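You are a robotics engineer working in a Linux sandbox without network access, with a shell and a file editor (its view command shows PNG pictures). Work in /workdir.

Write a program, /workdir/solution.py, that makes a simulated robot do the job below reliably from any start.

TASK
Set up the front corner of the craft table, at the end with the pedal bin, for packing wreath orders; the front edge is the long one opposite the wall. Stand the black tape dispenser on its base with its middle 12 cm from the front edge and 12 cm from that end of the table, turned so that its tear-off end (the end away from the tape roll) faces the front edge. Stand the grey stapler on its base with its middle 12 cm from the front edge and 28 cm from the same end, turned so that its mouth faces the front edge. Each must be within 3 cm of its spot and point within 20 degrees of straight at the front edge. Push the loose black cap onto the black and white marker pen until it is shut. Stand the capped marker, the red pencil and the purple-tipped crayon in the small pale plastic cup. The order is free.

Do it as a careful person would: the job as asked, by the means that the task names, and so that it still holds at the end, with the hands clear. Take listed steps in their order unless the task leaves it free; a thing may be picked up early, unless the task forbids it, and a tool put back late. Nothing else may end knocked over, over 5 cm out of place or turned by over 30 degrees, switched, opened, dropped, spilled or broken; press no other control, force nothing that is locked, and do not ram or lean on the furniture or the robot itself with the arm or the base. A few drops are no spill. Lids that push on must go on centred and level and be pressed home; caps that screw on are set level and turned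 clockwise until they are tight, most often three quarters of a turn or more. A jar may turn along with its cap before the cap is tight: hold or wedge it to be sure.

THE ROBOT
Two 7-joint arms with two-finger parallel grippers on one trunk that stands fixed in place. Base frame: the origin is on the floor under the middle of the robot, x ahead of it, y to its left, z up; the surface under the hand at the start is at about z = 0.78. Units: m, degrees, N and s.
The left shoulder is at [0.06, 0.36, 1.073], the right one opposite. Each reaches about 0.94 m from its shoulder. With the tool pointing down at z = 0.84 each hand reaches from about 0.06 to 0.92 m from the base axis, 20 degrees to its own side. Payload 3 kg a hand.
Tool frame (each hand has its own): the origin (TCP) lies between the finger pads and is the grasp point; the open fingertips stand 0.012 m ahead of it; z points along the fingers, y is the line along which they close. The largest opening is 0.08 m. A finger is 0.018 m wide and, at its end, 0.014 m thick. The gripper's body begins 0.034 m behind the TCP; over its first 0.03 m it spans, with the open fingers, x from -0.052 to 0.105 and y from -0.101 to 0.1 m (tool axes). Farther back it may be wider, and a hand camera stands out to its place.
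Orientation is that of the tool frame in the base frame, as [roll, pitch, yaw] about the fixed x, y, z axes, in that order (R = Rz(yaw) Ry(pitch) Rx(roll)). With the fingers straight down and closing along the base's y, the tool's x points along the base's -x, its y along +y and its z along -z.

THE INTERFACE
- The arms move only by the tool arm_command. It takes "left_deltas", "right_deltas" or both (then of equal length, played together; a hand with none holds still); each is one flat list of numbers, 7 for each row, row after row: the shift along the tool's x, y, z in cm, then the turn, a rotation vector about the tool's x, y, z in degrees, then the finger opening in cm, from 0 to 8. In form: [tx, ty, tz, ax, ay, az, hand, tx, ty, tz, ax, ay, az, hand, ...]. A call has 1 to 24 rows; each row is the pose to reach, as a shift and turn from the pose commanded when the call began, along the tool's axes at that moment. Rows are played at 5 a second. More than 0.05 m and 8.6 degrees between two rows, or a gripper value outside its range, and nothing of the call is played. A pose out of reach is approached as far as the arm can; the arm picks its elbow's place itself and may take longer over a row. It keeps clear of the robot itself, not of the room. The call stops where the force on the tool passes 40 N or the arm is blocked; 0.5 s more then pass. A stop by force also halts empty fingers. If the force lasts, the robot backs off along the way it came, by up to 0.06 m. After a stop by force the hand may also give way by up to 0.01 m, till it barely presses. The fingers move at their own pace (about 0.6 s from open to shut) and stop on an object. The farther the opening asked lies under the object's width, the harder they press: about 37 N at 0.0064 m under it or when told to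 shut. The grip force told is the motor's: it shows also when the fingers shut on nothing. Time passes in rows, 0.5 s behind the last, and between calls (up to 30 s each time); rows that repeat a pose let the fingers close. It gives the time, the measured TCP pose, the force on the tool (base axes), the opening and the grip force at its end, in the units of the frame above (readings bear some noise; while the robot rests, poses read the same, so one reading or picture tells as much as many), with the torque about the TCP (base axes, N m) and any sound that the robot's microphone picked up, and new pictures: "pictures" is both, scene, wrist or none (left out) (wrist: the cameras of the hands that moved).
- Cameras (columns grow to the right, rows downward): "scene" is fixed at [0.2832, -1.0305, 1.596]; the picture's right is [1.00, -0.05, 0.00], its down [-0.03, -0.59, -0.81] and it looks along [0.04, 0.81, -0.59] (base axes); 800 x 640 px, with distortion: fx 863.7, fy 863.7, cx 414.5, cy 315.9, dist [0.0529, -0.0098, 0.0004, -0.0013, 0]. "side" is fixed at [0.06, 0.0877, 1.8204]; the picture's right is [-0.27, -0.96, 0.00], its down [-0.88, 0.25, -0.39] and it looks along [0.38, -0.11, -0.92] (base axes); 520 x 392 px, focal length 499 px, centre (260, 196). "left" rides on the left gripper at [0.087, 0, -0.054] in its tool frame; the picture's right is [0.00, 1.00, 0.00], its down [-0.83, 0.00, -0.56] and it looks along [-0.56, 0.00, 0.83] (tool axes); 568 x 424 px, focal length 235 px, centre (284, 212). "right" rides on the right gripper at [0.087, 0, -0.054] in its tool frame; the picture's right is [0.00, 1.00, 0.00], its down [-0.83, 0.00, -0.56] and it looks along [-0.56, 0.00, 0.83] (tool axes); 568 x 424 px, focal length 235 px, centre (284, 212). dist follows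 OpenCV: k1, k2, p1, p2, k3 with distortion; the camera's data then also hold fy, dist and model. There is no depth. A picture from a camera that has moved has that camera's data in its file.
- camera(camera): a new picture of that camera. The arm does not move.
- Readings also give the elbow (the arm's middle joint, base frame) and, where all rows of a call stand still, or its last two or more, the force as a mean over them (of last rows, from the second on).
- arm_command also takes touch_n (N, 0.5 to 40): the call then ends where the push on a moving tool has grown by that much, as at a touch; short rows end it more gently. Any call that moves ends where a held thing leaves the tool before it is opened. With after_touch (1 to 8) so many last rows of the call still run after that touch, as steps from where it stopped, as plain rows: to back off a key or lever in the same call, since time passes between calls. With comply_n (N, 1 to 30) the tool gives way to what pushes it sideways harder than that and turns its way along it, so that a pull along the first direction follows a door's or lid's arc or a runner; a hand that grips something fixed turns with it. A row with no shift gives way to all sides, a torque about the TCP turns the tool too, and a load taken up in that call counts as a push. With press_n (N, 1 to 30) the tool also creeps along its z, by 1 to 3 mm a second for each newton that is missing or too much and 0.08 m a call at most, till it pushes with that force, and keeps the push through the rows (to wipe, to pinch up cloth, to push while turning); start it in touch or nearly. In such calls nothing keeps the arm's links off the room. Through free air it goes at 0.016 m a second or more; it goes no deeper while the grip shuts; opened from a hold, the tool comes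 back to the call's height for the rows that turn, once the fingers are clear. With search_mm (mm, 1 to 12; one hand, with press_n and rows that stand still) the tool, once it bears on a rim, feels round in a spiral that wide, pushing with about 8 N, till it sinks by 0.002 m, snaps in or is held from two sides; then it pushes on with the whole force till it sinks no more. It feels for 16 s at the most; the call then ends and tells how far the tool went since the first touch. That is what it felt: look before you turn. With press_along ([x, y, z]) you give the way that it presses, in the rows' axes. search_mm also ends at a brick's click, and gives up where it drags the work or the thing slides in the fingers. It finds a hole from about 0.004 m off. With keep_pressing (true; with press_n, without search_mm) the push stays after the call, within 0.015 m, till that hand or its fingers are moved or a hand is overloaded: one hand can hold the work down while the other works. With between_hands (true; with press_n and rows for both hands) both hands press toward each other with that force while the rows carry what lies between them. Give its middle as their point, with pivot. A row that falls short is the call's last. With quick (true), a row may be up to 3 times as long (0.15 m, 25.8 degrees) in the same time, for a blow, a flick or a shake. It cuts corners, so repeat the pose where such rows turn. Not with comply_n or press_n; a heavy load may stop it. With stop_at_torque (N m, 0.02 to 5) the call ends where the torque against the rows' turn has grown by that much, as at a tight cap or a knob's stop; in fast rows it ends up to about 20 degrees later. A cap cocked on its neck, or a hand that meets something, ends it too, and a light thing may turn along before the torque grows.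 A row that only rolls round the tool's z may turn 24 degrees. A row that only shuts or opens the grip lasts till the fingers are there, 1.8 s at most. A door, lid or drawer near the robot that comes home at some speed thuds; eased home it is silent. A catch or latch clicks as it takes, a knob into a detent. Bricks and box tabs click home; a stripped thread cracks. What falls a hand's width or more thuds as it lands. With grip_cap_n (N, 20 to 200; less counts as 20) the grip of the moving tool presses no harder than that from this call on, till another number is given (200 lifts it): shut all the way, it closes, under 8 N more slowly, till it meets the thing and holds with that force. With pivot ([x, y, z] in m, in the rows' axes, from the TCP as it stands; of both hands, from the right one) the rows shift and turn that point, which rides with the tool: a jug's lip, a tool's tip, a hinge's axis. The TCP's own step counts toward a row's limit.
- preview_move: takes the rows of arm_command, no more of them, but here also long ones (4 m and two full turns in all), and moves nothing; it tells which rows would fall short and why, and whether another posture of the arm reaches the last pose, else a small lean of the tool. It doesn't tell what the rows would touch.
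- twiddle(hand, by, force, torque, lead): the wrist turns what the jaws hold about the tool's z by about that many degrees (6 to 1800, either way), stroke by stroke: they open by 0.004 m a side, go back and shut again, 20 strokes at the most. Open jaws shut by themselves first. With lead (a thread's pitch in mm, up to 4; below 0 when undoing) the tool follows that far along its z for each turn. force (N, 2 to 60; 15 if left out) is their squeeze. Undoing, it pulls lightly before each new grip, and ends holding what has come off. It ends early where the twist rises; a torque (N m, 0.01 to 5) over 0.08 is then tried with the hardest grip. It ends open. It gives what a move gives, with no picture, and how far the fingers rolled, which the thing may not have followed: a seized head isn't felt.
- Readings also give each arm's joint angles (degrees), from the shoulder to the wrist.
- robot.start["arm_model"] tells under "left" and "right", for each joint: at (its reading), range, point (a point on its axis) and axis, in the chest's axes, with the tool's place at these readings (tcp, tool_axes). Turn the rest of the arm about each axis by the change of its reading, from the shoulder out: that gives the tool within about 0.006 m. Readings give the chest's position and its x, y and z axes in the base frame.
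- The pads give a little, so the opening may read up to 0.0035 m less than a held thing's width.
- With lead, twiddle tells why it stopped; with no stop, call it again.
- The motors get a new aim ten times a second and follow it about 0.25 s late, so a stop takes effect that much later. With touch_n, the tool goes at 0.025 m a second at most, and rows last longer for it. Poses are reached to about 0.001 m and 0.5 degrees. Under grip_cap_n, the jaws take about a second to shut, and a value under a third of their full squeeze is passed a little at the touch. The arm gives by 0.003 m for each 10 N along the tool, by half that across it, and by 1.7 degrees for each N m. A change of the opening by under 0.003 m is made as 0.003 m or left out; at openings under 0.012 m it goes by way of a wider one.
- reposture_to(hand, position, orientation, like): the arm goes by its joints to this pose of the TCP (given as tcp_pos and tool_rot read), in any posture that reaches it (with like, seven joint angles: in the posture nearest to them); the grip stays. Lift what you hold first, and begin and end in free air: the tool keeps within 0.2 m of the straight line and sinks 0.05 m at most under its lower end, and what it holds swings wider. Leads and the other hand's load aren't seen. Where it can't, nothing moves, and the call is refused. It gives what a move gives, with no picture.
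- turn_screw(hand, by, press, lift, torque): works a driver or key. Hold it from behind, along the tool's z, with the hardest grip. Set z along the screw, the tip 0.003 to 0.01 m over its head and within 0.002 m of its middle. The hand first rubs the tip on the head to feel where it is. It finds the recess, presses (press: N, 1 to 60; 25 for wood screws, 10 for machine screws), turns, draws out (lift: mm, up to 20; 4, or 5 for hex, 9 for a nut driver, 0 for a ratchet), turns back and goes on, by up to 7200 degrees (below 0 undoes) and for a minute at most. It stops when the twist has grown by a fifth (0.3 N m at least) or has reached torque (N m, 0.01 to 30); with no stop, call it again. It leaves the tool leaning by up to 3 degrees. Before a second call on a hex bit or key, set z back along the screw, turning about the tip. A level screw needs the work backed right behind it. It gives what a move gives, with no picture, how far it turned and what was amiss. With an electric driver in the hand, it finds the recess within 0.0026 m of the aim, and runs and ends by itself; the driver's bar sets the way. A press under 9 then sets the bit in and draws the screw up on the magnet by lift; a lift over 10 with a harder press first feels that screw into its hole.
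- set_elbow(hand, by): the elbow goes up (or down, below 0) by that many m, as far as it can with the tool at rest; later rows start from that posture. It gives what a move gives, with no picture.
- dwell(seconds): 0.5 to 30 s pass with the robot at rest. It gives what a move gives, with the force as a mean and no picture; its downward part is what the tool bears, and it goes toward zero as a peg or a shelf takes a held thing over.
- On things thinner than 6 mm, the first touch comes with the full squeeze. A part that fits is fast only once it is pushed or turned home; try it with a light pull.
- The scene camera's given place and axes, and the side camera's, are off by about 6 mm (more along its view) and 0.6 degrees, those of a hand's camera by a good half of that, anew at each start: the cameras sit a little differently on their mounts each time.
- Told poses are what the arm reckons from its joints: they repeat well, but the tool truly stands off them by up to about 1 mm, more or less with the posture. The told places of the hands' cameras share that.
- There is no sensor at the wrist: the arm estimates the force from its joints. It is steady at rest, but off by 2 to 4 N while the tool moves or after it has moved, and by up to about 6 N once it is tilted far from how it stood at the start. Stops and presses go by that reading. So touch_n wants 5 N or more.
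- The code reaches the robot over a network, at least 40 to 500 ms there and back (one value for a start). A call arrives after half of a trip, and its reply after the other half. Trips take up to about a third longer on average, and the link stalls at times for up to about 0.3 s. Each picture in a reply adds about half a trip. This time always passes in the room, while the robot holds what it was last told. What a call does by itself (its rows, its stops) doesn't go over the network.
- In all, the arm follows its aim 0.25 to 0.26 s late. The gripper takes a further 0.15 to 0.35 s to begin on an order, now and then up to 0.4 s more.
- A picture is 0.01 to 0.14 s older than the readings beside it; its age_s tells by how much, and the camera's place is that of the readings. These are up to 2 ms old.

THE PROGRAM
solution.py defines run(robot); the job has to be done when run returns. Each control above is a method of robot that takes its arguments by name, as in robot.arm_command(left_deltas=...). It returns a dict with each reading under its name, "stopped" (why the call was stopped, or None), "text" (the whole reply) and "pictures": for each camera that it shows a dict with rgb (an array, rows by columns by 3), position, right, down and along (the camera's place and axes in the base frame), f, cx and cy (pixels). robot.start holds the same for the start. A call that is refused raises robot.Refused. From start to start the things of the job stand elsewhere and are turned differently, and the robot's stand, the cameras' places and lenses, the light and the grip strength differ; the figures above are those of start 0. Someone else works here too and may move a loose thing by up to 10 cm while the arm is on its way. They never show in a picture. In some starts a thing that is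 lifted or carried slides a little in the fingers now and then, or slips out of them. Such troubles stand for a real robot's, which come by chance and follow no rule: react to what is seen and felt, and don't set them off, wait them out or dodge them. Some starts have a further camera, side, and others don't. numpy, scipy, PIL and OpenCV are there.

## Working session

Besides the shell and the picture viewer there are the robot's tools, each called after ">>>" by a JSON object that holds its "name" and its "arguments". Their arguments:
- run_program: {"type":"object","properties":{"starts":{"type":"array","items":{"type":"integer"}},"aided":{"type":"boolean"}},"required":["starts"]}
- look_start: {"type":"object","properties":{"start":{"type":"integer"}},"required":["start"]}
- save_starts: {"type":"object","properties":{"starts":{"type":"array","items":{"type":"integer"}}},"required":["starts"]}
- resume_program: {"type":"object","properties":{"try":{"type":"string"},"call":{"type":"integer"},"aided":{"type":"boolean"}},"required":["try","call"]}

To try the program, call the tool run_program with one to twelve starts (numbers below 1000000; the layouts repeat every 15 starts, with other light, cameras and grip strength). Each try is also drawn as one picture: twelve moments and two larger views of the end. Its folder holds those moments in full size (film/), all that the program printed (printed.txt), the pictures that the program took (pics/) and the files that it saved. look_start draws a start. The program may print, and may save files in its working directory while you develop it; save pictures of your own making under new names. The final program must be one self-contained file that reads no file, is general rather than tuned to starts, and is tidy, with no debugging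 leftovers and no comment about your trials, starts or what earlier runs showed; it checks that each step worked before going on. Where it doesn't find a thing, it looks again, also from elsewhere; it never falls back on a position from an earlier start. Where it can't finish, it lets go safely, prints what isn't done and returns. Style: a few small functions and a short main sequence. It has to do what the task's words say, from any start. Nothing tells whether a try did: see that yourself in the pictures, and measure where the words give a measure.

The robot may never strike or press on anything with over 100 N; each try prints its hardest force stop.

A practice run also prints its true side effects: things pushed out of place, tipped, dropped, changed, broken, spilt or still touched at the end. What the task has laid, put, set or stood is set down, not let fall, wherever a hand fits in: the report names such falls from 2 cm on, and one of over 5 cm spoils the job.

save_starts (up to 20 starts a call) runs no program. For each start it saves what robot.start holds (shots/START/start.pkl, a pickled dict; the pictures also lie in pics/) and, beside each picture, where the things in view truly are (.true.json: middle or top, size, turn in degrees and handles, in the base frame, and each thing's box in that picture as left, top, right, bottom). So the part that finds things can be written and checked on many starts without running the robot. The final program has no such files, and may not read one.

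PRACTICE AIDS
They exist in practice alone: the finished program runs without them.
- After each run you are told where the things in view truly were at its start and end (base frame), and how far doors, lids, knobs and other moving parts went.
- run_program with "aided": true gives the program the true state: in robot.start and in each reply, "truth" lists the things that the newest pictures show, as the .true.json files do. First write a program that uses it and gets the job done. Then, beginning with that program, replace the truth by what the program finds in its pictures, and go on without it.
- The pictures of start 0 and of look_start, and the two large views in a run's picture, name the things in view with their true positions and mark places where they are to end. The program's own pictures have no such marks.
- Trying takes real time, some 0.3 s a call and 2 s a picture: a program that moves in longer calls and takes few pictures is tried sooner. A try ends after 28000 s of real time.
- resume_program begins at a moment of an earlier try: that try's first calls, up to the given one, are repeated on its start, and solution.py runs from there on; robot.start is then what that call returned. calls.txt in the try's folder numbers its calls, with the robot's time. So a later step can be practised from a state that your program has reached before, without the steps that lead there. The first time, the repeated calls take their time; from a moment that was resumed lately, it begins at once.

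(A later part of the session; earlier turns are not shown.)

```bash
cd /workdir; cat src/00_head.py src/10_shapes.py src/20_vision.py
```

```text
"""Set up the craft table's corner: tape dispenser, stapler, and three pens in the cup."""
from collections import namedtuple
from itertools import product

import cv2
import numpy as np
from scipy.ndimage import map_coordinates
from scipy.spatial.transform import Rotation

UP = np.array([0.0, 0.0, 1.0])
CAMERA = np.array([0.0866, 0, -0.0537])         # a hand camera's nominal place and axes in the tool frame
CAMERA_AXES = np.array([[0, 1, 0], [-0.8271, 0, -0.562], [-0.562, 0, 0.8271]])
FINGERTIPS = 0.0125                             # how far they stand ahead of the TCP
Place = namedtuple('Place', 'origin axis')      # where a shape is: its origin and its +x


class Setback(Exception):
    """A step did not work; it may be tried again after a fresh look."""


def level(degrees):
    """Horizontal unit vector with this azimuth."""
    angle = np.radians(degrees)
    return np.stack([np.cos(angle), np.sin(angle), 0 * angle], -1)


def azimuth(vector):
    return np.degrees(np.arctan2(vector[1], vector[0]))


def wrap(degrees):
    return (degrees + 180) % 360 - 180


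def placed(points, place):
    """Points of a shape, moved to a place."""
    left = np.cross([0, 1e-6, 1], place.axis)
    left /= np.linalg.norm(left)
    return place.origin + points @ np.array([place.axis, left, np.cross(place.axis, left)])


# ---------------------------------------------------------------- shapes
# A shape is a list of (colour, convex point set), listed from underneath to on top.
# Its +x is its front: the tear-off end, the mouth, the nib, the point, the cap's mouth.

def turned(*profile):
    """Solid of revolution about x, from (x, radius) pairs in mm."""
    a = np.linspace(0, 2 * np.pi, 20, endpoint=False)
    return np.vstack([np.c_[np.full(20, x), r * np.cos(a), r * np.sin(a)] for x, r in profile]) / 1000


def extruded(half_width, *outline, y=0):
    """Prism along y, from (x, z) pairs in mm."""
    return np.array([(x, y + side * half_width, z) for x, z in outline for side in (-1, 1)]) / 1000


def disc(x, z, radius):
    return [(x + radius * np.cos(a), z + radius * np.sin(a)) for a in np.linspace(0, 2 * np.pi, 16, endpoint=False)]


SHAPES = {
    'dispenser': [
        ('black', extruded(28, (-75, 0), (-74, 26), (-64, 36), (-33, 50), (0, 37), (30, 32), (30, 0))),
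        ('black', extruded(28, (30, 0), (30, 32), (75, 32), (75, 0))),
        ('black', extruded(28, (48, 32), (57, 55), (71, 55), (75, 48), (75, 32))),
        ('tape', extruded(9.5, *[p for p in disc(-29, 42, 29.5) if p[1] > 50])),
        ('tape', extruded(9.5, (-25, 71.5), (66, 56)))],
    'stapler': [
        ('black', extruded(18.5, (-73, 0), (-73, 9), (73, 9), (73, 0))),
        ('any', extruded(10, (29, 9), (62, 9))),
        ('any', extruded(10, (-40, 22), (66, 33), (66, 42), (-40, 30))),
        ('black', extruded(12, (-70, 9), (-70, 27), (-39, 29), (-39, 9))),
        ('grey', np.vstack([extruded(17, (-62, 27), (-62, 37), (0, 48), (56, 51), (58, 42)),
                            extruded(10, (-72, 26), (-72, 38), (-55, 45), (0, 55), (45, 57), (67, 53), (69, 43))]))],
    'marker': [
        ('black', turned((52, 1.6), (61, 1.6))),
        ('black', turned((33, 5.2), (52, 5.2))),
        ('white', turned((-60, 7.5), (-58, 9), (-36.5, 9))),
        ('black', turned((-36.5, 9), (-4.5, 9))),
        ('white', turned((-4.5, 9), (33, 9)))],
    'cap': [('black', turned((-22.5, 9), (22.5, 9)))],
    'pencil': [
        ('any', turned((73, 3.5), (86, 0.5))),
        ('pink', turned((-86, 3.4), (-77, 3.4))),
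        ('metal', turned((-77, 3.7), (-63, 3.7))),
        ('red', turned((-63, 3.7), (73, 3.7)))],
    'crayon': [
        ('purple', turned((-46, 3.8), (-41, 3.8))),
        ('purple', turned((29, 3.7), (46, 1.6))),
        ('white', turned((-41, 4), (29, 4)))],
    'cup': [
        ('pale', turned((0, 23.5), (60, 27.8))),
        ('rim', turned((60, 27.8))),
        ('hollow', turned((60, 25)))],
}
SHAPES['capped marker'] = SHAPES['marker'][2:] + [('black', turned((30.5, 9), (75.5, 9)))]
PENS = ('capped marker', 'crayon', 'pencil')
WIDTH = {name: 2 * max(points[:, 1].max() for _, points in shape) for name, shape in SHAPES.items()}
ENDS = {name: (min(points[:, 0].min() for _, points in shape), max(points[:, 0].max() for _, points in shape))
        for name, shape in SHAPES.items()}
# The gripper's body, its camera and the wrist, in the tool frame.
BODY = [extruded(102, (x, z), (x + 11, z)) for x, z in ((-22, -34), (0, -34), (11, -34), (-33, -60), (22, -60), (-33, -100), (22, -100))]
BODY += [extruded(20, (-52, -39), (-52, -80), (-30, -39)), extruded(28, (70, -38), (105, -38), (105, -78), (30, -50))]
BODY += [turned((-220, 50), (-100, 47))[:, ::-1]]


def fingers(opening):
    """The two fingers in the tool frame."""
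    profiles = ([(0, 12), (14, 12), (15, -6), (0, -6)], [(9, -6), (17, -6), (27, -30), (27, -45), (4, -45)])
    return [np.array([(x, side * (500 * opening + y), z) for x in (-9, 9) for y, z in profile]) / 1000
            for profile in profiles for side in (-1, 1)]


def filled(solids, spacing):
    """Points all over some convex point sets, about this far apart."""
    points = np.vstack([np.linspace(*solid[np.array(np.triu_indices(len(solid)))], 50).reshape(-1, 3) for solid in solids])
    return points[np.unique(np.rint(points / spacing) @ [1, 1e3, 1e6], return_index=True)[1]]


CLOUDS = {name: filled([points for _, points in shape], 0.003) for name, shape in SHAPES.items()}

# Height of a resting shape's origin, and of what shows of it from above.
REST = dict(dispenser=0, stapler=0, marker=0.009, cap=0.0225, pencil=0.0037, crayon=0.004, cup=0)
TOP = dict(dispenser=0.055, stapler=0.045, marker=0.009, cap=0.04, pencil=0.004, crayon=0.004, cup=0.06)
REST['capped marker'] = TOP['capped marker'] = REST['marker']
UPRIGHT = dict(cup=UP, cap=-UP)
# The edges of a finger's black pad that the hand's camera sees, in mm; y counts from the pad's face.
PAD_OUTLINE = [(8.1, 0.9, 10.5), (8.1, 9.9, 10.5), (8.1, 10, -3.6), (-11.4, 10, -3.6), (-11.4, 2, -3.6)]


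def resting(name, x, y, heading, table_z):
    return Place(np.array([x, y, table_z + REST[name]]), UPRIGHT.get(name, level(heading)))


# ---------------------------------------------------------------- seeing

SURE, LIKELY, LIKELY_IN_CUP = 0.75, 0.62, 0.5      # matches


def above(value, edge, softness):
    return 0.5 + 0.5 * np.tanh((value - edge) / (2 * softness))


def colour_maps(rgb):
    """How much each pixel looks like each colour, judged against the table's wood in the same picture."""
    logs = np.log(cv2.GaussianBlur(rgb.astype(np.float32), (0, 0), 0.7) + 6)
    light, warm = logs.mean(2), logs[..., 0] - logs[..., 2]
    green = logs[..., 1] - (logs[..., 0] + logs[..., 2]) / 2
    wood = (warm > 0.4) & (abs(green - 0.04) < 0.1) & (light > 3.8)
    if wood.sum() < 500:
        raise Setback('no table in the picture')
    wood &= warm > np.percentile(warm[wood], 85) - 0.15        # the floor's wood is duller
    warm, green = warm - np.median(warm[wood]), green - np.median(green[wood])
    light -= np.median(light[wood])
    wood = ((abs(warm) < 0.2) & (abs(green) < 0.06) & (light > -0.7)).astype(np.float32)
    light -= cv2.GaussianBlur(light * wood, (0, 0), 20) / (cv2.GaussianBlur(wood, (0, 0), 20) + 1e-3)
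    plain = above(green, -0.11, 0.02) * above(-green, -0.04, 0.015)
    neutral = above(-warm, 0.25, 0.05) * plain
    black = above(-light - 0.3 * np.minimum(warm, 0), 0.5, 0.08) * above(green, -0.15, 0.03)
    wood = above(warm, -0.17, 0.05) * above(-abs(green), -0.05, 0.012) * (1 - black)
    return dict(
        black=black, wood=wood, glow=warm + light / 2,
        flat=np.maximum(wood, plain * above(-warm, 0, 0.05) * (cv2.erode(light, np.ones((5, 5))) < 0.15)),
        white=neutral * above(light, -0.05, 0.08),
        grey=above(-warm, 0.42, 0.05) * plain * (1 - black),
        metal=above(-warm, 0.15, 0.05) * above(green, -0.13, 0.02),
        tape=above(green, 0.04, 0.012) * above(warm, -0.4, 0.05) * (1 - black),
        red=above(-green, 0.14, 0.035) * above(warm, 0, 0.06) * above(-light, 0.1, 0.07),
        pink=above(-green, 0.06, 0.02) * above(warm, -0.3, 0.06) * above(light, -0.3, 0.07),
        purple=above(-green, 0.1, 0.025) * above(-warm, 0.18, 0.05),
        pale=above(-warm, 0.12, 0.04) * plain * above(light, -0.55, 0.08),
        rim=neutral * above(light - cv2.GaussianBlur(light, (0, 0), 3), 0.04, 0.04),
        hollow=neutral * above(-light, -0.1, 0.08))


def paint(outlines, size, margin):
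    """Label picture: 1.. for the convex outlines in order, and the next number for a margin round them."""
    labels = np.zeros(size, np.uint8)
    for number, outline in enumerate(outlines, 1):
        cv2.fillConvexPoly(labels, cv2.convexHull(np.round(outline * 16).astype(np.int32)), number, shift=4)
    if margin:
        grown = cv2.dilate(labels, cv2.getStructuringElement(cv2.MORPH_ELLIPSE, (2 * margin + 1,) * 2))
        labels[(labels == 0) & (grown > 0)] = len(outlines) + 1
    return labels


def part_weights(shape, areas):
    """Small parts count for more than their area; the margin counts for a third."""
    weights = np.sqrt(areas[:-1]) * [colour != 'any' for colour, _ in shape]
    return np.append(weights / (weights.sum() + 1e-9) * 2 / 3, 1 / 3)


def climb(score, steps, halvings=4):
    """Pattern search from zero. Gives the best score and its arguments."""
    at = np.zeros(len(steps))
    best = score(at)
    for size in 0.5 ** np.arange(halvings + 1):
        for _ in range(10):
            before = best
            for move in size * np.vstack([np.diag(steps), -np.diag(steps)]):
                value = score(at + move)
                if value > best:
                    best, at = value, at + move
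            if best == before:
                break
    return best, at


class View:
    """A hand camera's picture, in which shapes are looked for."""
    ZOOM = 2

    def __init__(self, picture, shift, screens):
        self.origin = picture['position'] + shift
        self.axes = np.array([picture['right'], picture['down'], picture['along']])
        self.focal = picture['f'] * self.ZOOM
        self.centre = np.array([picture['cx'], picture['cy']]) * self.ZOOM - 0.5
        self.maps = {colour: cv2.resize(values, None, fx=self.ZOOM, fy=self.ZOOM)
                     for colour, values in colour_maps(picture['rgb']).items()}
        self.size = self.maps['wood'].shape
        self.clear = np.float32(~self.covered(screens, 10))

    def project(self, points):
        seen = (points - self.origin) @ self.axes.T
        return self.centre + self.focal * seen[..., :2] / np.maximum(seen[..., 2:], 0.01)

    def covered(self, solids, margin):
        """The pixels that these convex point sets cover, with a margin."""
        return paint([self.project(points) for points in solids], self.size, margin) > 0

    def layers(self, shape):
        """The map that each part of a shape, and last its margin, should light up."""
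        own = tuple(sorted({colour for colour, _ in shape} - {'any'}))
        if own not in self.maps:
            self.maps[own] = (self.maps['wood'] + 1 - np.max([self.maps[colour] for colour in own], 0)) / 2
        return [self.maps.get(colour, self.clear) for colour, _ in shape] + [self.maps[own]]

    def match(self, shape, place):
        """From 0 to 1, how well the picture shows this shape at this place. Hidden parts count as doubtful."""
        outlines = [self.project(placed(points, place)) for _, points in shape]
        corners = np.vstack(outlines)
        low, high = np.floor(corners.min(0)).astype(int) - 9, np.ceil(corners.max(0)).astype(int) + 9
        (left, top), (right, bottom) = np.maximum(low, 0), np.minimum(high, self.size[::-1])
        if right <= left or bottom <= top or np.prod(high - low) > 2e6:
            return 0.0
        labels = paint([outline - low for outline in outlines], (high - low)[::-1], 8)
        areas = np.bincount(labels.ravel(), minlength=len(shape) + 2)[1:]
        window = np.s_[top:bottom, left:right]
        labels = labels[top - low[1]:bottom - low[1], left - low[0]:right - low[0]] * (self.clear[window] > 0)
        gains = [(layer[window][labels == number] - 0.35).sum() for number, layer in enumerate(self.layers(shape), 1)]
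        means = 0.35 + gains / np.maximum(areas, 1)
        return float(np.exp(part_weights(shape, areas) @ np.log(means + 0.1)) - 0.1)

    def refine(self, shape, place, halvings=4):
        """Slide and turn a shape on the table till it fits best. Gives (match, place)."""
        along = level(azimuth(place.axis))

        def moved(by):
            turn = Rotation.from_rotvec(UP * by[2:].sum())
            return Place(place.origin + by[0] * along + by[1] * np.cross(UP, along), turn.apply(place.axis))
        steps = [0.004, 0.003] + [0.05] * bool(abs(place.axis[2]) < 0.9)
        best, by = climb(lambda by: self.match(shape, moved(by)), steps, halvings)
        return best, moved(by)

    def plan_view(self, layer, xs, ys, z):
        """A map as it would look from straight above if all lay at height z; rows are x, columns y."""
        pixels = self.project(np.stack(np.broadcast_arrays(xs[:, None], ys, z), -1)).astype(np.float32)
        return cv2.remap(layer, pixels[..., 0], pixels[..., 1], cv2.INTER_LINEAR)

    def search(self, name, bounds, table_z, cell=0.002):
        """The few best resting places of a thing within (x0, x1, y0, y1), as (match, place), the best first."""
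        shape, reach = SHAPES[name], int((np.abs(np.vstack([p for _, p in SHAPES[name]])).max() + 0.012) / cell)
        xs, ys = (np.arange(low - reach * cell, high + reach * cell, cell) for low, high in np.reshape(bounds, (2, 2)))
        plans = [self.plan_view(layer * self.clear, xs, ys, table_z + TOP[name]) for layer in self.layers(shape)]
        headings = [0] if name in UPRIGHT else np.arange(0, 360, 5 if name == 'pencil' else 10)
        votes = []
        for heading in headings:
            outlines = [placed(p, resting(name, 0, 0, heading, 0))[:, 1::-1] / cell + reach for _, p in shape]
            labels = paint(outlines, (2 * reach + 1,) * 2, 3)
            areas = np.bincount(labels.ravel(), minlength=len(shape) + 2)[1:]
            votes.append(sum(weight * np.log(0.1 + cv2.matchTemplate(plan, np.float32((labels == number) / area), cv2.TM_CCORR).clip(0))
                             for number, (plan, weight, area) in enumerate(zip(plans, part_weights(shape, areas), areas), 1) if weight))
        best, turn = np.max(votes, 0), np.argmax(votes, 0)
        found = []
        for _ in range(3):
            i, j = np.unravel_index(best.argmax(), best.shape)
            for flip in (0,) if name in UPRIGHT else (0, 180):
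                guess = resting(name, xs[i + reach], ys[j + reach], headings[turn[i, j]] + flip, table_z)
                found.append(self.refine(shape, guess, 2))
            cv2.circle(best, (int(j), int(i)), 15, -9, -1)
        return sorted(found, key=lambda entry: -entry[0])



def camera_shift(pictures, opening):
    """How far a hand's camera sits off its nominal place (tool frame), judged by the outline of the finger pads."""
    light = np.median([np.log(picture['rgb'].mean(2) + 6) for picture in pictures], 0)
    light = cv2.GaussianBlur(light, (0, 0), 0.8)
    outline = np.array(PAD_OUTLINE) / 1000 + [0, opening / 2, 0]
    line = np.vstack([np.linspace(a, b, 12)[2:-2] for a, b in zip(outline, outline[1:])])
    ahead = np.repeat(np.diff(outline, axis=0), 8, 0) / 100
    line, ahead = np.vstack([line, line * [1, -1, 1]]), np.vstack([ahead, ahead * [-1, 1, -1]])

    def pixels(points):
        seen = (points - CAMERA) @ CAMERA_AXES.T
        return pictures[0]['f'] * seen[..., 1::-1] / seen[..., 2:] + [pictures[0]['cy'] - 0.5, pictures[0]['cx'] - 0.5]
    outward = (pixels(line + ahead) - pixels(line))[:, ::-1] * [-1, 1]
    outward /= np.linalg.norm(outward, axis=1, keepdims=True)
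    best = np.zeros(3)
    for step, gap in ((0.0015, 2.5), (0.0005, 1.5), (0.0001, 1)):
        shifts = best + step * np.array(list(product(range(-8, 9), repeat=3)))
        outside, inside = (map_coordinates(light, (pixels(line - shifts[:, None]) + way * gap * outward).T, order=1)
                           for way in (1, -1))
        best = shifts[np.tanh(2 * (outside - inside)).mean(0).argmax()]
    return best


def find_corner(views, table_z, cell=0.003):
    """The table's front corner at the bin's end (the right one, facing the wall), with the way to the wall as axis."""
    xs, ys = np.arange(0, 1.1, cell), np.arange(-0.9, 0.4, cell)
    rises, seen = 0, 0.5
    for view in views:
        mask, glow, wood = (view.plan_view(layer, xs, ys, table_z)
                            for layer in (view.clear, view.maps['glow'], view.maps['wood']))
        mask = cv2.erode(mask, np.ones((5, 5)))
        rises += mask * [np.tanh(10 * np.gradient(glow, axis=axis)) * np.roll(wood, -2, axis) for axis in (0, 1)]
        seen += mask

    def edge(axis, heading, cells):
        ray = np.zeros((2 * cells + 1,) * 2, np.float32)
        cv2.line(ray, (cells, cells), np.rint(cells + cells * level(heading)[1::-1]).astype(int), 1)
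        return cv2.filter2D(rises[axis] / seen, -1, ray / ray.sum(), borderType=cv2.BORDER_CONSTANT).clip(0)
    found = []
    for heading in np.arange(-20.0, 21):
        strength = (edge(0, heading + 90, 120) ** 2 * edge(1, heading, 120) * edge(1, heading, 12)) ** 0.25
        i, j = np.unravel_index(strength.argmax(), strength.shape)
        found.append((strength[i, j], xs[i], ys[j], heading))
    strength, x, y, heading = max(found)
    return strength, Place(np.array([x, y, table_z]), level(heading))


def carve(views, known, xs, ys, table_z):
    """Heights that other things may have: as high as no view sees the table or the mat through that point."""
    votes = [view.clear * np.where((view.maps['flat'] > 0.5) | view.covered(known, 14), np.float32(-9), 1) for view in views]
    heights = np.zeros((len(xs), len(ys)), np.float32)
    for height in np.arange(0.01, 0.095, 0.01):
        heights[sum(view.plan_view(vote, xs, ys, table_z + height) for view, vote in zip(views, votes)) > 1.5] = height
    return cv2.morphologyEx(heights, cv2.MORPH_OPEN, np.ones((7, 7)))
```

```bash
cd /workdir; cat src/30_reach.py src/40_table.py src/50_hand.py
```

```text
# ---------------------------------------------------------------- reaching
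# A pose is (x, y, z, yaw, pitch). At pitch 0 the fingers point down and the camera stands on the
# side that yaw points to; a positive pitch tips the fingers toward that side.

def tool_axes(poses):
    """Rotation matrices of poses: their columns are the tool's x, y and z."""
    yaw, pitch = np.moveaxis(np.radians(np.asarray(poses, float)[..., 3:]), -1, 0)
    c, s, cp, sp = np.cos(yaw), np.sin(yaw), np.cos(pitch), np.sin(pitch)
    return np.stack([np.stack(axis, -1) for axis in
                     ([cp * c, cp * s, sp], [s, -c, 0 * c], [sp * c, sp * s, -cp])], -1)


def pose_with(point, target, yaw, pitch):
    """The pose that brings a point of the tool frame to a target."""
    return np.array([*(target - tool_axes([0, 0, 0, yaw, pitch]) @ point), yaw, pitch])


def view_pose(target, yaw, tilt, distance):
    """The pose from which the camera looks at a target, tilted from the vertical toward yaw."""
    return pose_with(CAMERA + distance * CAMERA_AXES[2], target, yaw, tilt + 34.2)


def shifted(pose, by):
    return pose + [*by, 0, 0]


def steps_along(way):
    """Poses along a way that lie no farther apart than the arm's rows may."""
    way = np.array(way)
    way[:, 3] = np.unwrap(way[:, 3], period=360)
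    strides = np.diff(way, axis=0)
    lengths = np.maximum(np.linalg.norm(strides[:, :3], axis=1) / 0.035, np.linalg.norm(strides[:, 3:], axis=1) / 7)
    gone = np.cumsum([0, *lengths + 1e-9])
    at = np.linspace(0, gone[-1], int(np.ceil(gone[-1])) + 1)[1:]
    return np.stack([np.interp(at, gone, values) for values in way.T], 1)


class Arm:
    """An arm's kinematics."""

    def __init__(self, start, name):
        model, chest = start['arm_model'][name], np.array(start['chest position'])
        self.side = 1 if name == 'left' else -1
        self.at, self.axes, self.tool = np.array(model['at']), np.array(model['axis']), np.transpose(model['tool_axes'])
        self.points, self.tcp = chest + model['point'], chest + model['tcp']
        self.low, self.high = np.transpose(model['range'])

    def forward(self, joints):
        """Tool positions, tool axes and Jacobians for rows of joint angles."""
        turn, shift, axes, points = np.eye(3)[None].repeat(len(joints), 0), 0, [], []
        for axis, point, angle in zip(self.axes, self.points, np.radians(joints - self.at).T):
            axes.append(turn @ axis)
            points.append(turn @ point + shift)
            turn = turn @ Rotation.from_rotvec(np.outer(angle, axis)).as_matrix()
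            shift = points[-1] - turn @ point
        tcp, axes = turn @ self.tcp + shift, np.stack(axes, 1)
        jacobian = np.concatenate([np.cross(axes, tcp[:, None] - np.stack(points, 1)), 0.3 * axes], 2)
        return tcp, turn @ self.tool, jacobian.transpose(0, 2, 1)

    def polar(self, poses):
        """Poses as (radius, bearing, z, roll, pitch) about the shoulder, the roll within the wrist's range."""
        x, y = (poses[..., :2] - self.points[0, :2]).T
        bearing = np.degrees(np.arctan2(y, x))
        middle = 180 - self.side * np.maximum(45 - abs(poses[..., 4]), 0)
        return np.stack([np.hypot(x, y), bearing, poses[..., 2],
                         middle + wrap(poses[..., 3] - bearing - middle), poses[..., 4]], -1)

    def sweep(self, start, end):
        """Poses along the way that swings round the shoulder from one pose to another."""
        radius, bearing, z, roll, pitch = np.linspace(self.polar(start), self.polar(end), 30).T
        return np.c_[self.points[0, :2] + radius[:, None] * level(bearing)[..., :2], z, bearing + roll, pitch]

    def solve(self, poses):
        """Joint angles for poses, and the degrees that they keep from the limits (negative: out of reach)."""
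        _, bearing, _, roll, _ = self.polar(poses).T
        joints = np.tile([0.0, 10, 0, 130, 0, 40, 0], (len(poses), 1))
        joints[:, 0], joints[:, 6] = -self.side * bearing, self.side * (roll - 180)
        for step in range(60):
            aims = poses * [1, 1, 1, 1, min(1, step / 20)]
            tcp, axes, jacobian = self.forward(joints)
            twist = Rotation.from_matrix(tool_axes(aims) @ axes.transpose(0, 2, 1)).as_rotvec()
            error = np.hstack([aims[:, :3] - tcp, 0.3 * twist])
            ease = -0.3 * ((2 * joints - self.low - self.high) / (self.high - self.low)) ** 7
            ease[:, 2] -= 0.002 * joints[:, 2]
            transposed = jacobian.transpose(0, 2, 1)
            change = np.degrees(ease + (transposed @ np.linalg.solve(
                jacobian @ transposed + 1e-4 * np.eye(6), error[..., None] - jacobian @ ease[..., None]))[..., 0])
            joints = np.clip(joints + change / np.maximum(1, abs(change).max(1, keepdims=True) / 12), self.low, self.high)
        room = np.minimum(joints - self.low, self.high - joints)
        room[:, 3] = np.minimum(joints[:, 3] - 35, 3 * (self.high[3] - joints[:, 3]))
        return joints, np.where(np.linalg.norm(error, axis=1) < 0.003, room.min(1), -99)


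# ---------------------------------------------------------------- the table

CELL = 0.002
XS, YS = np.arange(0, 1.2, CELL), np.arange(-0.9, 0.9, CELL)
SPOTS = dict(dispenser=(0.12, 0.12), stapler=(0.12, 0.28))      # from the front edge, from the bin's end
CUP_FLOOR, CUP_RIM = (0.003, 0.0205), (0.06, 0.025)             # height and inner radius


def cells(points):
    return tuple(np.rint((points[..., k] - axis[0]) / CELL).astype(int).clip(0, len(axis) - 1)
                 for k, axis in enumerate((XS, YS)))


def in_cup(name, cup, foot, rim, end):
    """A pen on its end (0 or 1) in the cup; foot and rim tell where it is at these levels, 1 being at the wall."""
    low, high = (cup.origin + [*(np.array(at) / max(1, np.hypot(*at)) * (radius - WIDTH[name] / 2)), height]
                 for at, (height, radius) in ((foot, CUP_FLOOR), (rim, CUP_RIM)))
    axis = (high - low) / np.linalg.norm(high - low) * (-1) ** end
    return Place(low - ENDS[name][end] * axis, axis)


def over_rim(name, cup, place):
    """What stands out of the cup of a pen's shape."""
    cut, sign = (cup.origin[2] + CUP_RIM[0] - place.origin[2]) / place.axis[2], np.sign(place.axis[2])
    return [(colour, np.c_[sign * np.maximum(sign * points[:, 0], sign * cut), points[:, 1:]])
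            for colour, points in SHAPES[name] if (sign * (points[:, 0] - cut)).max() > 0.003]


class Table:
    """What is known of the table and of the things on it."""

    def __init__(self):
        self.z, self.corner, self.places, self.shut = 0.78, None, {}, False
        self.clutter = np.zeros((len(XS), len(YS)), np.float32)

    def spot(self, inward, along):
        return placed(np.array([inward, along, 0]), self.corner)

    def pens_in_cup(self):
        return [name for name in PENS if name in self.places and abs(self.places[name].axis[2]) > 0.5]

    def solids(self, without=()):
        return [placed(points, place) for name, place in self.places.items() if name not in without
                for _, points in SHAPES[name]]

    def clears(self, points, margin, without=(), floor=-0.003):
        """Whether all points (along the last axis but one) keep a margin from the things and stay over the floor."""
        heights = self.clutter.copy()
        for name in set(self.places) - set(without):
            cloud = placed(CLOUDS[name], self.places[name])
            np.maximum.at(heights, cells(cloud), cloud[:, 2] - self.z)
        size = 2 * round(margin / CELL) + 1
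        heights = cv2.dilate(heights, cv2.getStructuringElement(cv2.MORPH_ELLIPSE, (size, size)))[cells(points)]
        return (points[..., 2] - self.z > np.where(heights > 0, heights + margin, floor)).all(-1)

    def search(self, name, views, near=None):
        """The best (match, place) of a thing that rests on the table, anywhere or within 13 cm of a place."""
        found = []
        for view in views:
            middle, reach = (near.origin[:2], 0.13) if near else (view.origin[:2], np.array([0.25, 0.42]))
            low, high = np.maximum(middle - reach, self.corner.origin[:2] - 0.02), middle + reach
            if (high - low).min() > 0.01:
                found += view.search(name, np.transpose([low, high]), self.z)
        feet = np.reshape([place.origin for _, place in found], (-1, 1, 3)) * [1, 1, 0] + self.z * UP
        found = [(match + 0.04 * bool(near and near.axis @ place.axis > 0 and name == 'stapler'), place)
                 for (match, place), free in zip(found, self.clears(feet, 0.008, [name])) if free]
        return max(found, key=lambda entry: entry[0], default=(0, None))

    def find(self, name, views):
        """Look for a thing where it was, then round there. Tells whether it was seen."""
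        before = self.places[name]
        before = before._replace(origin=np.array([*before.origin[:2], self.z + REST[name]]))
        match, place = max((view.refine(SHAPES[name], before) for view in views), key=lambda entry: entry[0])
        if match < SURE:
            match, place = max((match, place), self.search(name, views, before), key=lambda entry: entry[0])
        if match >= LIKELY:
            if name == 'cup':
                for pen in self.pens_in_cup():
                    self.places[pen] = self.places[pen]._replace(origin=self.places[pen].origin + place.origin - before.origin)
            self.places[name] = place
        return match >= LIKELY

    def find_in_cup(self, name, views):
        """Look for a pen in the cup. Tells whether it was seen there."""
        cup = self.places['cup']

        def match(at, end):
            place = in_cup(name, cup, at[:2], at[2:], end)
            return np.mean(sorted(view.match(over_rim(name, cup, place), place) for view in views)[-2:])
        guesses = [(np.r_[level(rim + turn)[:2], level(rim)[:2]], end)
                   for rim, turn, end in product(range(0, 360, 20), range(0, 360, 60), (0, 1))]
        guess, end = max(guesses, key=lambda entry: match(*entry))
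        best, by = climb(lambda by: match(guess + by, end), [0.3, 0.3, 0.15, 0.15], 2)
        if best >= LIKELY_IN_CUP:
            self.places[name] = in_cup(name, cup, *np.split(guess + by, 2), end)
        return best >= LIKELY_IN_CUP

    def locate(self, views):
        strength, corner = find_corner(views, self.z)
        if strength < 0.3:
            raise Setback("the table's corner is not to be seen")
        self.corner = corner

    def take_stock(self, views):
        """Find the things in views of the whole table."""
        for name in [name for name in self.places if name not in self.pens_in_cup()]:
            if not self.find(name, views):
                del self.places[name]
        wanted = ['dispenser', 'stapler', 'cup', 'pencil', 'crayon']
        for name in wanted + (['capped marker'] if self.shut else ['marker', 'cap']):
            if name not in self.places:
                match, place = self.search(name, views)
                if match >= LIKELY:
                    self.places[name] = place
        self.clutter = carve(views, self.solids(), XS, YS, self.z)

    def goal(self, name):
        return Place(self.spot(*SPOTS[name]), -self.corner.axis)

    def is_done(self, name):
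        if name in SPOTS and name in self.places:
            place, goal = self.places[name], self.goal(name)
            return np.linalg.norm(place.origin - goal.origin) < 0.018 and place.axis @ goal.axis > np.cos(np.radians(12))
        return name in self.pens_in_cup()

    def free_places(self, name, headings):
        """Places in the table's front part with room for a thing."""
        places = [resting(name, *self.spot(inward, along)[:2], heading, self.z) for inward, along, heading
                  in product(np.arange(0.1, 0.3, 0.04), np.arange(0.2, 0.8, 0.05), headings)]
        free = self.clears(np.array([placed(CLOUDS[name][::5], place) for place in places]), 0.03, [name])
        return [place for place, room in zip(places, free) if room]


# ---------------------------------------------------------------- the hands

Load = namedtuple('Load', 'name place points')      # a held thing, in the tool frame
BODY_POINTS = filled(BODY, 0.012)


class Hand(Arm):
    """An arm with its gripper and camera."""

    def __init__(self, robot, name, readings, table):
        super().__init__(robot.start, name)
        self.robot, self.name, self.readings, self.table = robot, name, readings, table
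        self.opening, self.load, self.camera_shift, self.other = 0.08, None, np.zeros(3), None

    def read(self, key):
        return np.array(self.readings[f'{self.name}_{key}'])

    def frame(self):
        return self.read('tcp_pos'), Rotation.from_euler('xyz', self.read('tool_rot'), degrees=True).as_matrix()

    def pose(self):
        tcp, axes = self.frame()
        return np.array([*tcp, azimuth(axes[:, 1]) + 90, np.degrees(np.arctan2(axes[2, 0], -axes[2, 2]))])

    def picture(self):
        return self.robot.camera(camera=self.name)['pictures'][self.name]

    def view(self, picture, frame):
        tcp, axes = frame
        screens = fingers(self.read('grip_width')) + [extruded(100, (18, -34), (18, -50))]
        screens += [self.load.points] if self.load else []
        return View(picture, axes @ self.camera_shift, [tcp + points @ axes.T for points in screens])

    def look(self):
        return self.view(self.picture(), self.frame())

    def rows(self, poses):
        tcp, axes = self.frame()
        turns = Rotation.from_matrix(axes.T @ tool_axes(poses)).as_rotvec(degrees=True)
        rows = np.c_[100 * (poses[:, :3] - tcp) @ axes, turns, np.full(len(poses), 100 * self.opening)]
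        return {self.name + '_deltas': rows.ravel().tolist()}

    def play(self, poses, **options):
        """One call of the arm. Tells whether it was stopped."""
        self.readings.update(self.robot.arm_command(**self.rows(poses), **options))
        for hand in (self, self.other):
            if hand.load and hand.read('grip_width') < 0.55 * WIDTH[hand.load.name]:
                name, hand.load = hand.load.name, None
                raise Setback(f'the {name} slipped out of the fingers')
        return bool(self.readings['stopped'])

    def follow(self, steps):
        steps = np.vstack([steps, steps[-1:]])
        for first in range(0, len(steps), 24):
            if self.play(steps[first:first + 24]):
                raise Setback(f'the {self.name} hand was stopped on its way')

    def move(self, *poses):
        """Straight from pose to pose."""
        self.follow(np.vstack([steps_along(ends) for ends in zip([self.pose(), *poses], poses)]))

    def feel(self, pose, force=6):
        """Slowly toward a pose, until something is touched. Gives the distance that was left."""
        for _ in range(3):
            way = pose - self.pose()
            way[3] = wrap(way[3])
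            steps = np.linspace(pose - way, pose, 2 + int(np.linalg.norm(way[:3]) / 0.003))[1:]
            if self.play(steps[:24], touch_n=force) or len(steps) <= 24:
                break
        return np.linalg.norm(pose[:3] - self.pose()[:3])

    def grip(self, opening):
        self.opening = opening
        if opening:
            self.load = None
        self.readings.update(self.robot.arm_command(**{self.name + '_deltas': [0] * 6 + [100 * opening]}))
        return self.read('grip_width')

    def take(self, name, place):
        """Note that the fingers hold a thing that was at this place; they have drawn it between them."""
        tcp, axes = self.frame()
        axis = place.axis @ axes * [1, 0, 1]
        place = Place(tcp + axes @ ((place.origin - tcp) @ axes * [1, 0, 1]), axes @ axis / np.linalg.norm(axis))
        self.load = Load(name, Place((place.origin - tcp) @ axes, place.axis @ axes), (placed(CLOUDS[name][::3], place) - tcp) @ axes)
        self.table.places.pop(name, None)

    def points_at(self, poses, opening, with_load=False):
        """Points all over the hand at each pose."""
        points = [BODY_POINTS, filled(fingers(opening), 0.006)] + ([self.load.points] if with_load and self.load else [])
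        return np.float32(poses[:, None, :3]) + np.float32(np.vstack(points)) @ np.float32(tool_axes(poses).transpose(0, 2, 1))

    def rate(self, plans, opening, without):
        """How good each row of poses is, by the room round the hand and in its joints; -inf if it won't do."""
        poses, back = np.unique(np.reshape(plans, (-1, 5)).round(3), axis=0, return_inverse=True)
        points = self.points_at(poses, opening)
        room = sum(self.table.clears(points, margin, without) * 1 for margin in (0.002, 0.007, 0.016))
        coarse, near = np.unique(np.round(poses * [50, 50, 50, 1, 1]) / [50, 50, 50, 1, 1], axis=0, return_inverse=True)
        ease = self.solve(coarse)[1][near.ravel()]
        room, ease = (values[back.ravel()].reshape(len(plans), -1).min(1) for values in (room, ease))
        return np.where((room > 0) & (ease > 2), room + np.minimum(ease, 30) / 10, -np.inf)

    def can_follow(self, steps):
        picks = np.unique(np.linspace(0, len(steps) - 1, 24).astype(int))
        return 'every row is in reach' in self.robot.preview_move(**self.rows(steps[picks]))['text']

    def routes(self, goal):
        """Ways to a pose that clear the things on the table: the lowest one, and two higher ones."""
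        start = self.pose()
        heights = min(start[2], goal[2]) + np.arange(0, 0.4, 0.015)

        def sweep(height):
            return self.sweep(*(shifted(end, max(0, height - end[2]) * UP) for end in (start, goal)))
        lowest = next((height for height in heights if self.table.clears(
            self.points_at(sweep(height), max(self.opening, self.read('grip_width')), True), 0.012, floor=0.012).all()), heights[-1])
        for way in (sweep(lowest + more) for more in (0, 0.06, 0.14)):
            yield np.vstack([steps_along(part) for part in ([start, way[0]], way, [way[-1], goal])])

    def travel(self, goal, *then):
        """Go to a pose, if the arm can follow a clear way there and on through further poses. Tells whether it went."""
        for steps in self.routes(goal):
            if self.can_follow(np.vstack([steps, *map(steps_along, zip([goal, *then], then))])):
                self.follow(steps)
                return True
        return False

    def unwind(self, goal):
        """Rise well clear of the table and take the easiest posture for a pose over the goal."""
        start, goal = (shifted(pose, max(0, self.table.z + 0.3 - pose[2]) * UP) for pose in (self.pose(), goal))
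        self.move(start)
        angles = Rotation.from_matrix(tool_axes(goal)).as_euler('xyz', degrees=True)
        self.readings.update(self.robot.reposture_to(
            hand=self.name, position=goal[:3].tolist(), orientation=angles.tolist(), like=self.solve(goal[None])[0][0].tolist()))

    def park(self):
        home = np.array([0.4, 0.52 * self.side, self.table.z + 0.37, 180, 0])
        if not is_near(self.pose(), home) and (not self.travel(home) or abs(self.read('joint angles')[2]) > 45):
            self.unwind(home)


Option = namedtuple('Option', 'cost hand poses later', defaults=[()])


def is_near(pose, other):
    return np.linalg.norm(pose[:3] - other[:3]) < 0.03 and abs(wrap(pose[3:] - other[3:])).max() < 8


def ranked(options, opening, without=()):
    """The options that have room and are in reach, as (score, option), the best first."""
    rated = []
    for hand in sorted({option.hand for option in options}, key=lambda hand: hand.side):
        own = [option for option in options if option.hand is hand]
        effort = abs(hand.polar(np.array([option.poses[0] for option in own])) - hand.polar(hand.pose())) @ [1, 0.01, 1, 0.002, 0.002]
        scores = hand.rate([[*option.poses, *option.later] for option in own], opening, without)
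        rated += zip(scores - effort - [option.cost for option in own], own)
    return sorted((entry for entry in rated if entry[0] > -np.inf), key=lambda entry: -entry[0])


def approach(options, opening, without=()):
    """Take a hand to the first pose of the best option that its arm can follow."""
    best = [option for _, option in ranked(options, opening, without)[:8]]
    for number, option in enumerate(best * 2):
        hand = option.hand
        if not hand.other.load:
            hand.other.park()
        if not hand.load:
            hand.opening = opening
        if number == len(best):
            hand.unwind(option.poses[0])
        if hand.travel(*option.poses):
            return option
    raise Setback('no hand has room and reach for it')


def home_in(options, opening, without, look):
    """Approach, look again from there, and start over if that calls for another approach."""
    for _ in range(4):
        hand = approach(options(), opening, without).hand
        look(hand.look())
        best = ranked([option for option in options() if option.hand is hand and is_near(option.poses[0], hand.pose())], opening, without)
        if best:
            return best[0][1]
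    raise Setback('it does not stay in its place')
```

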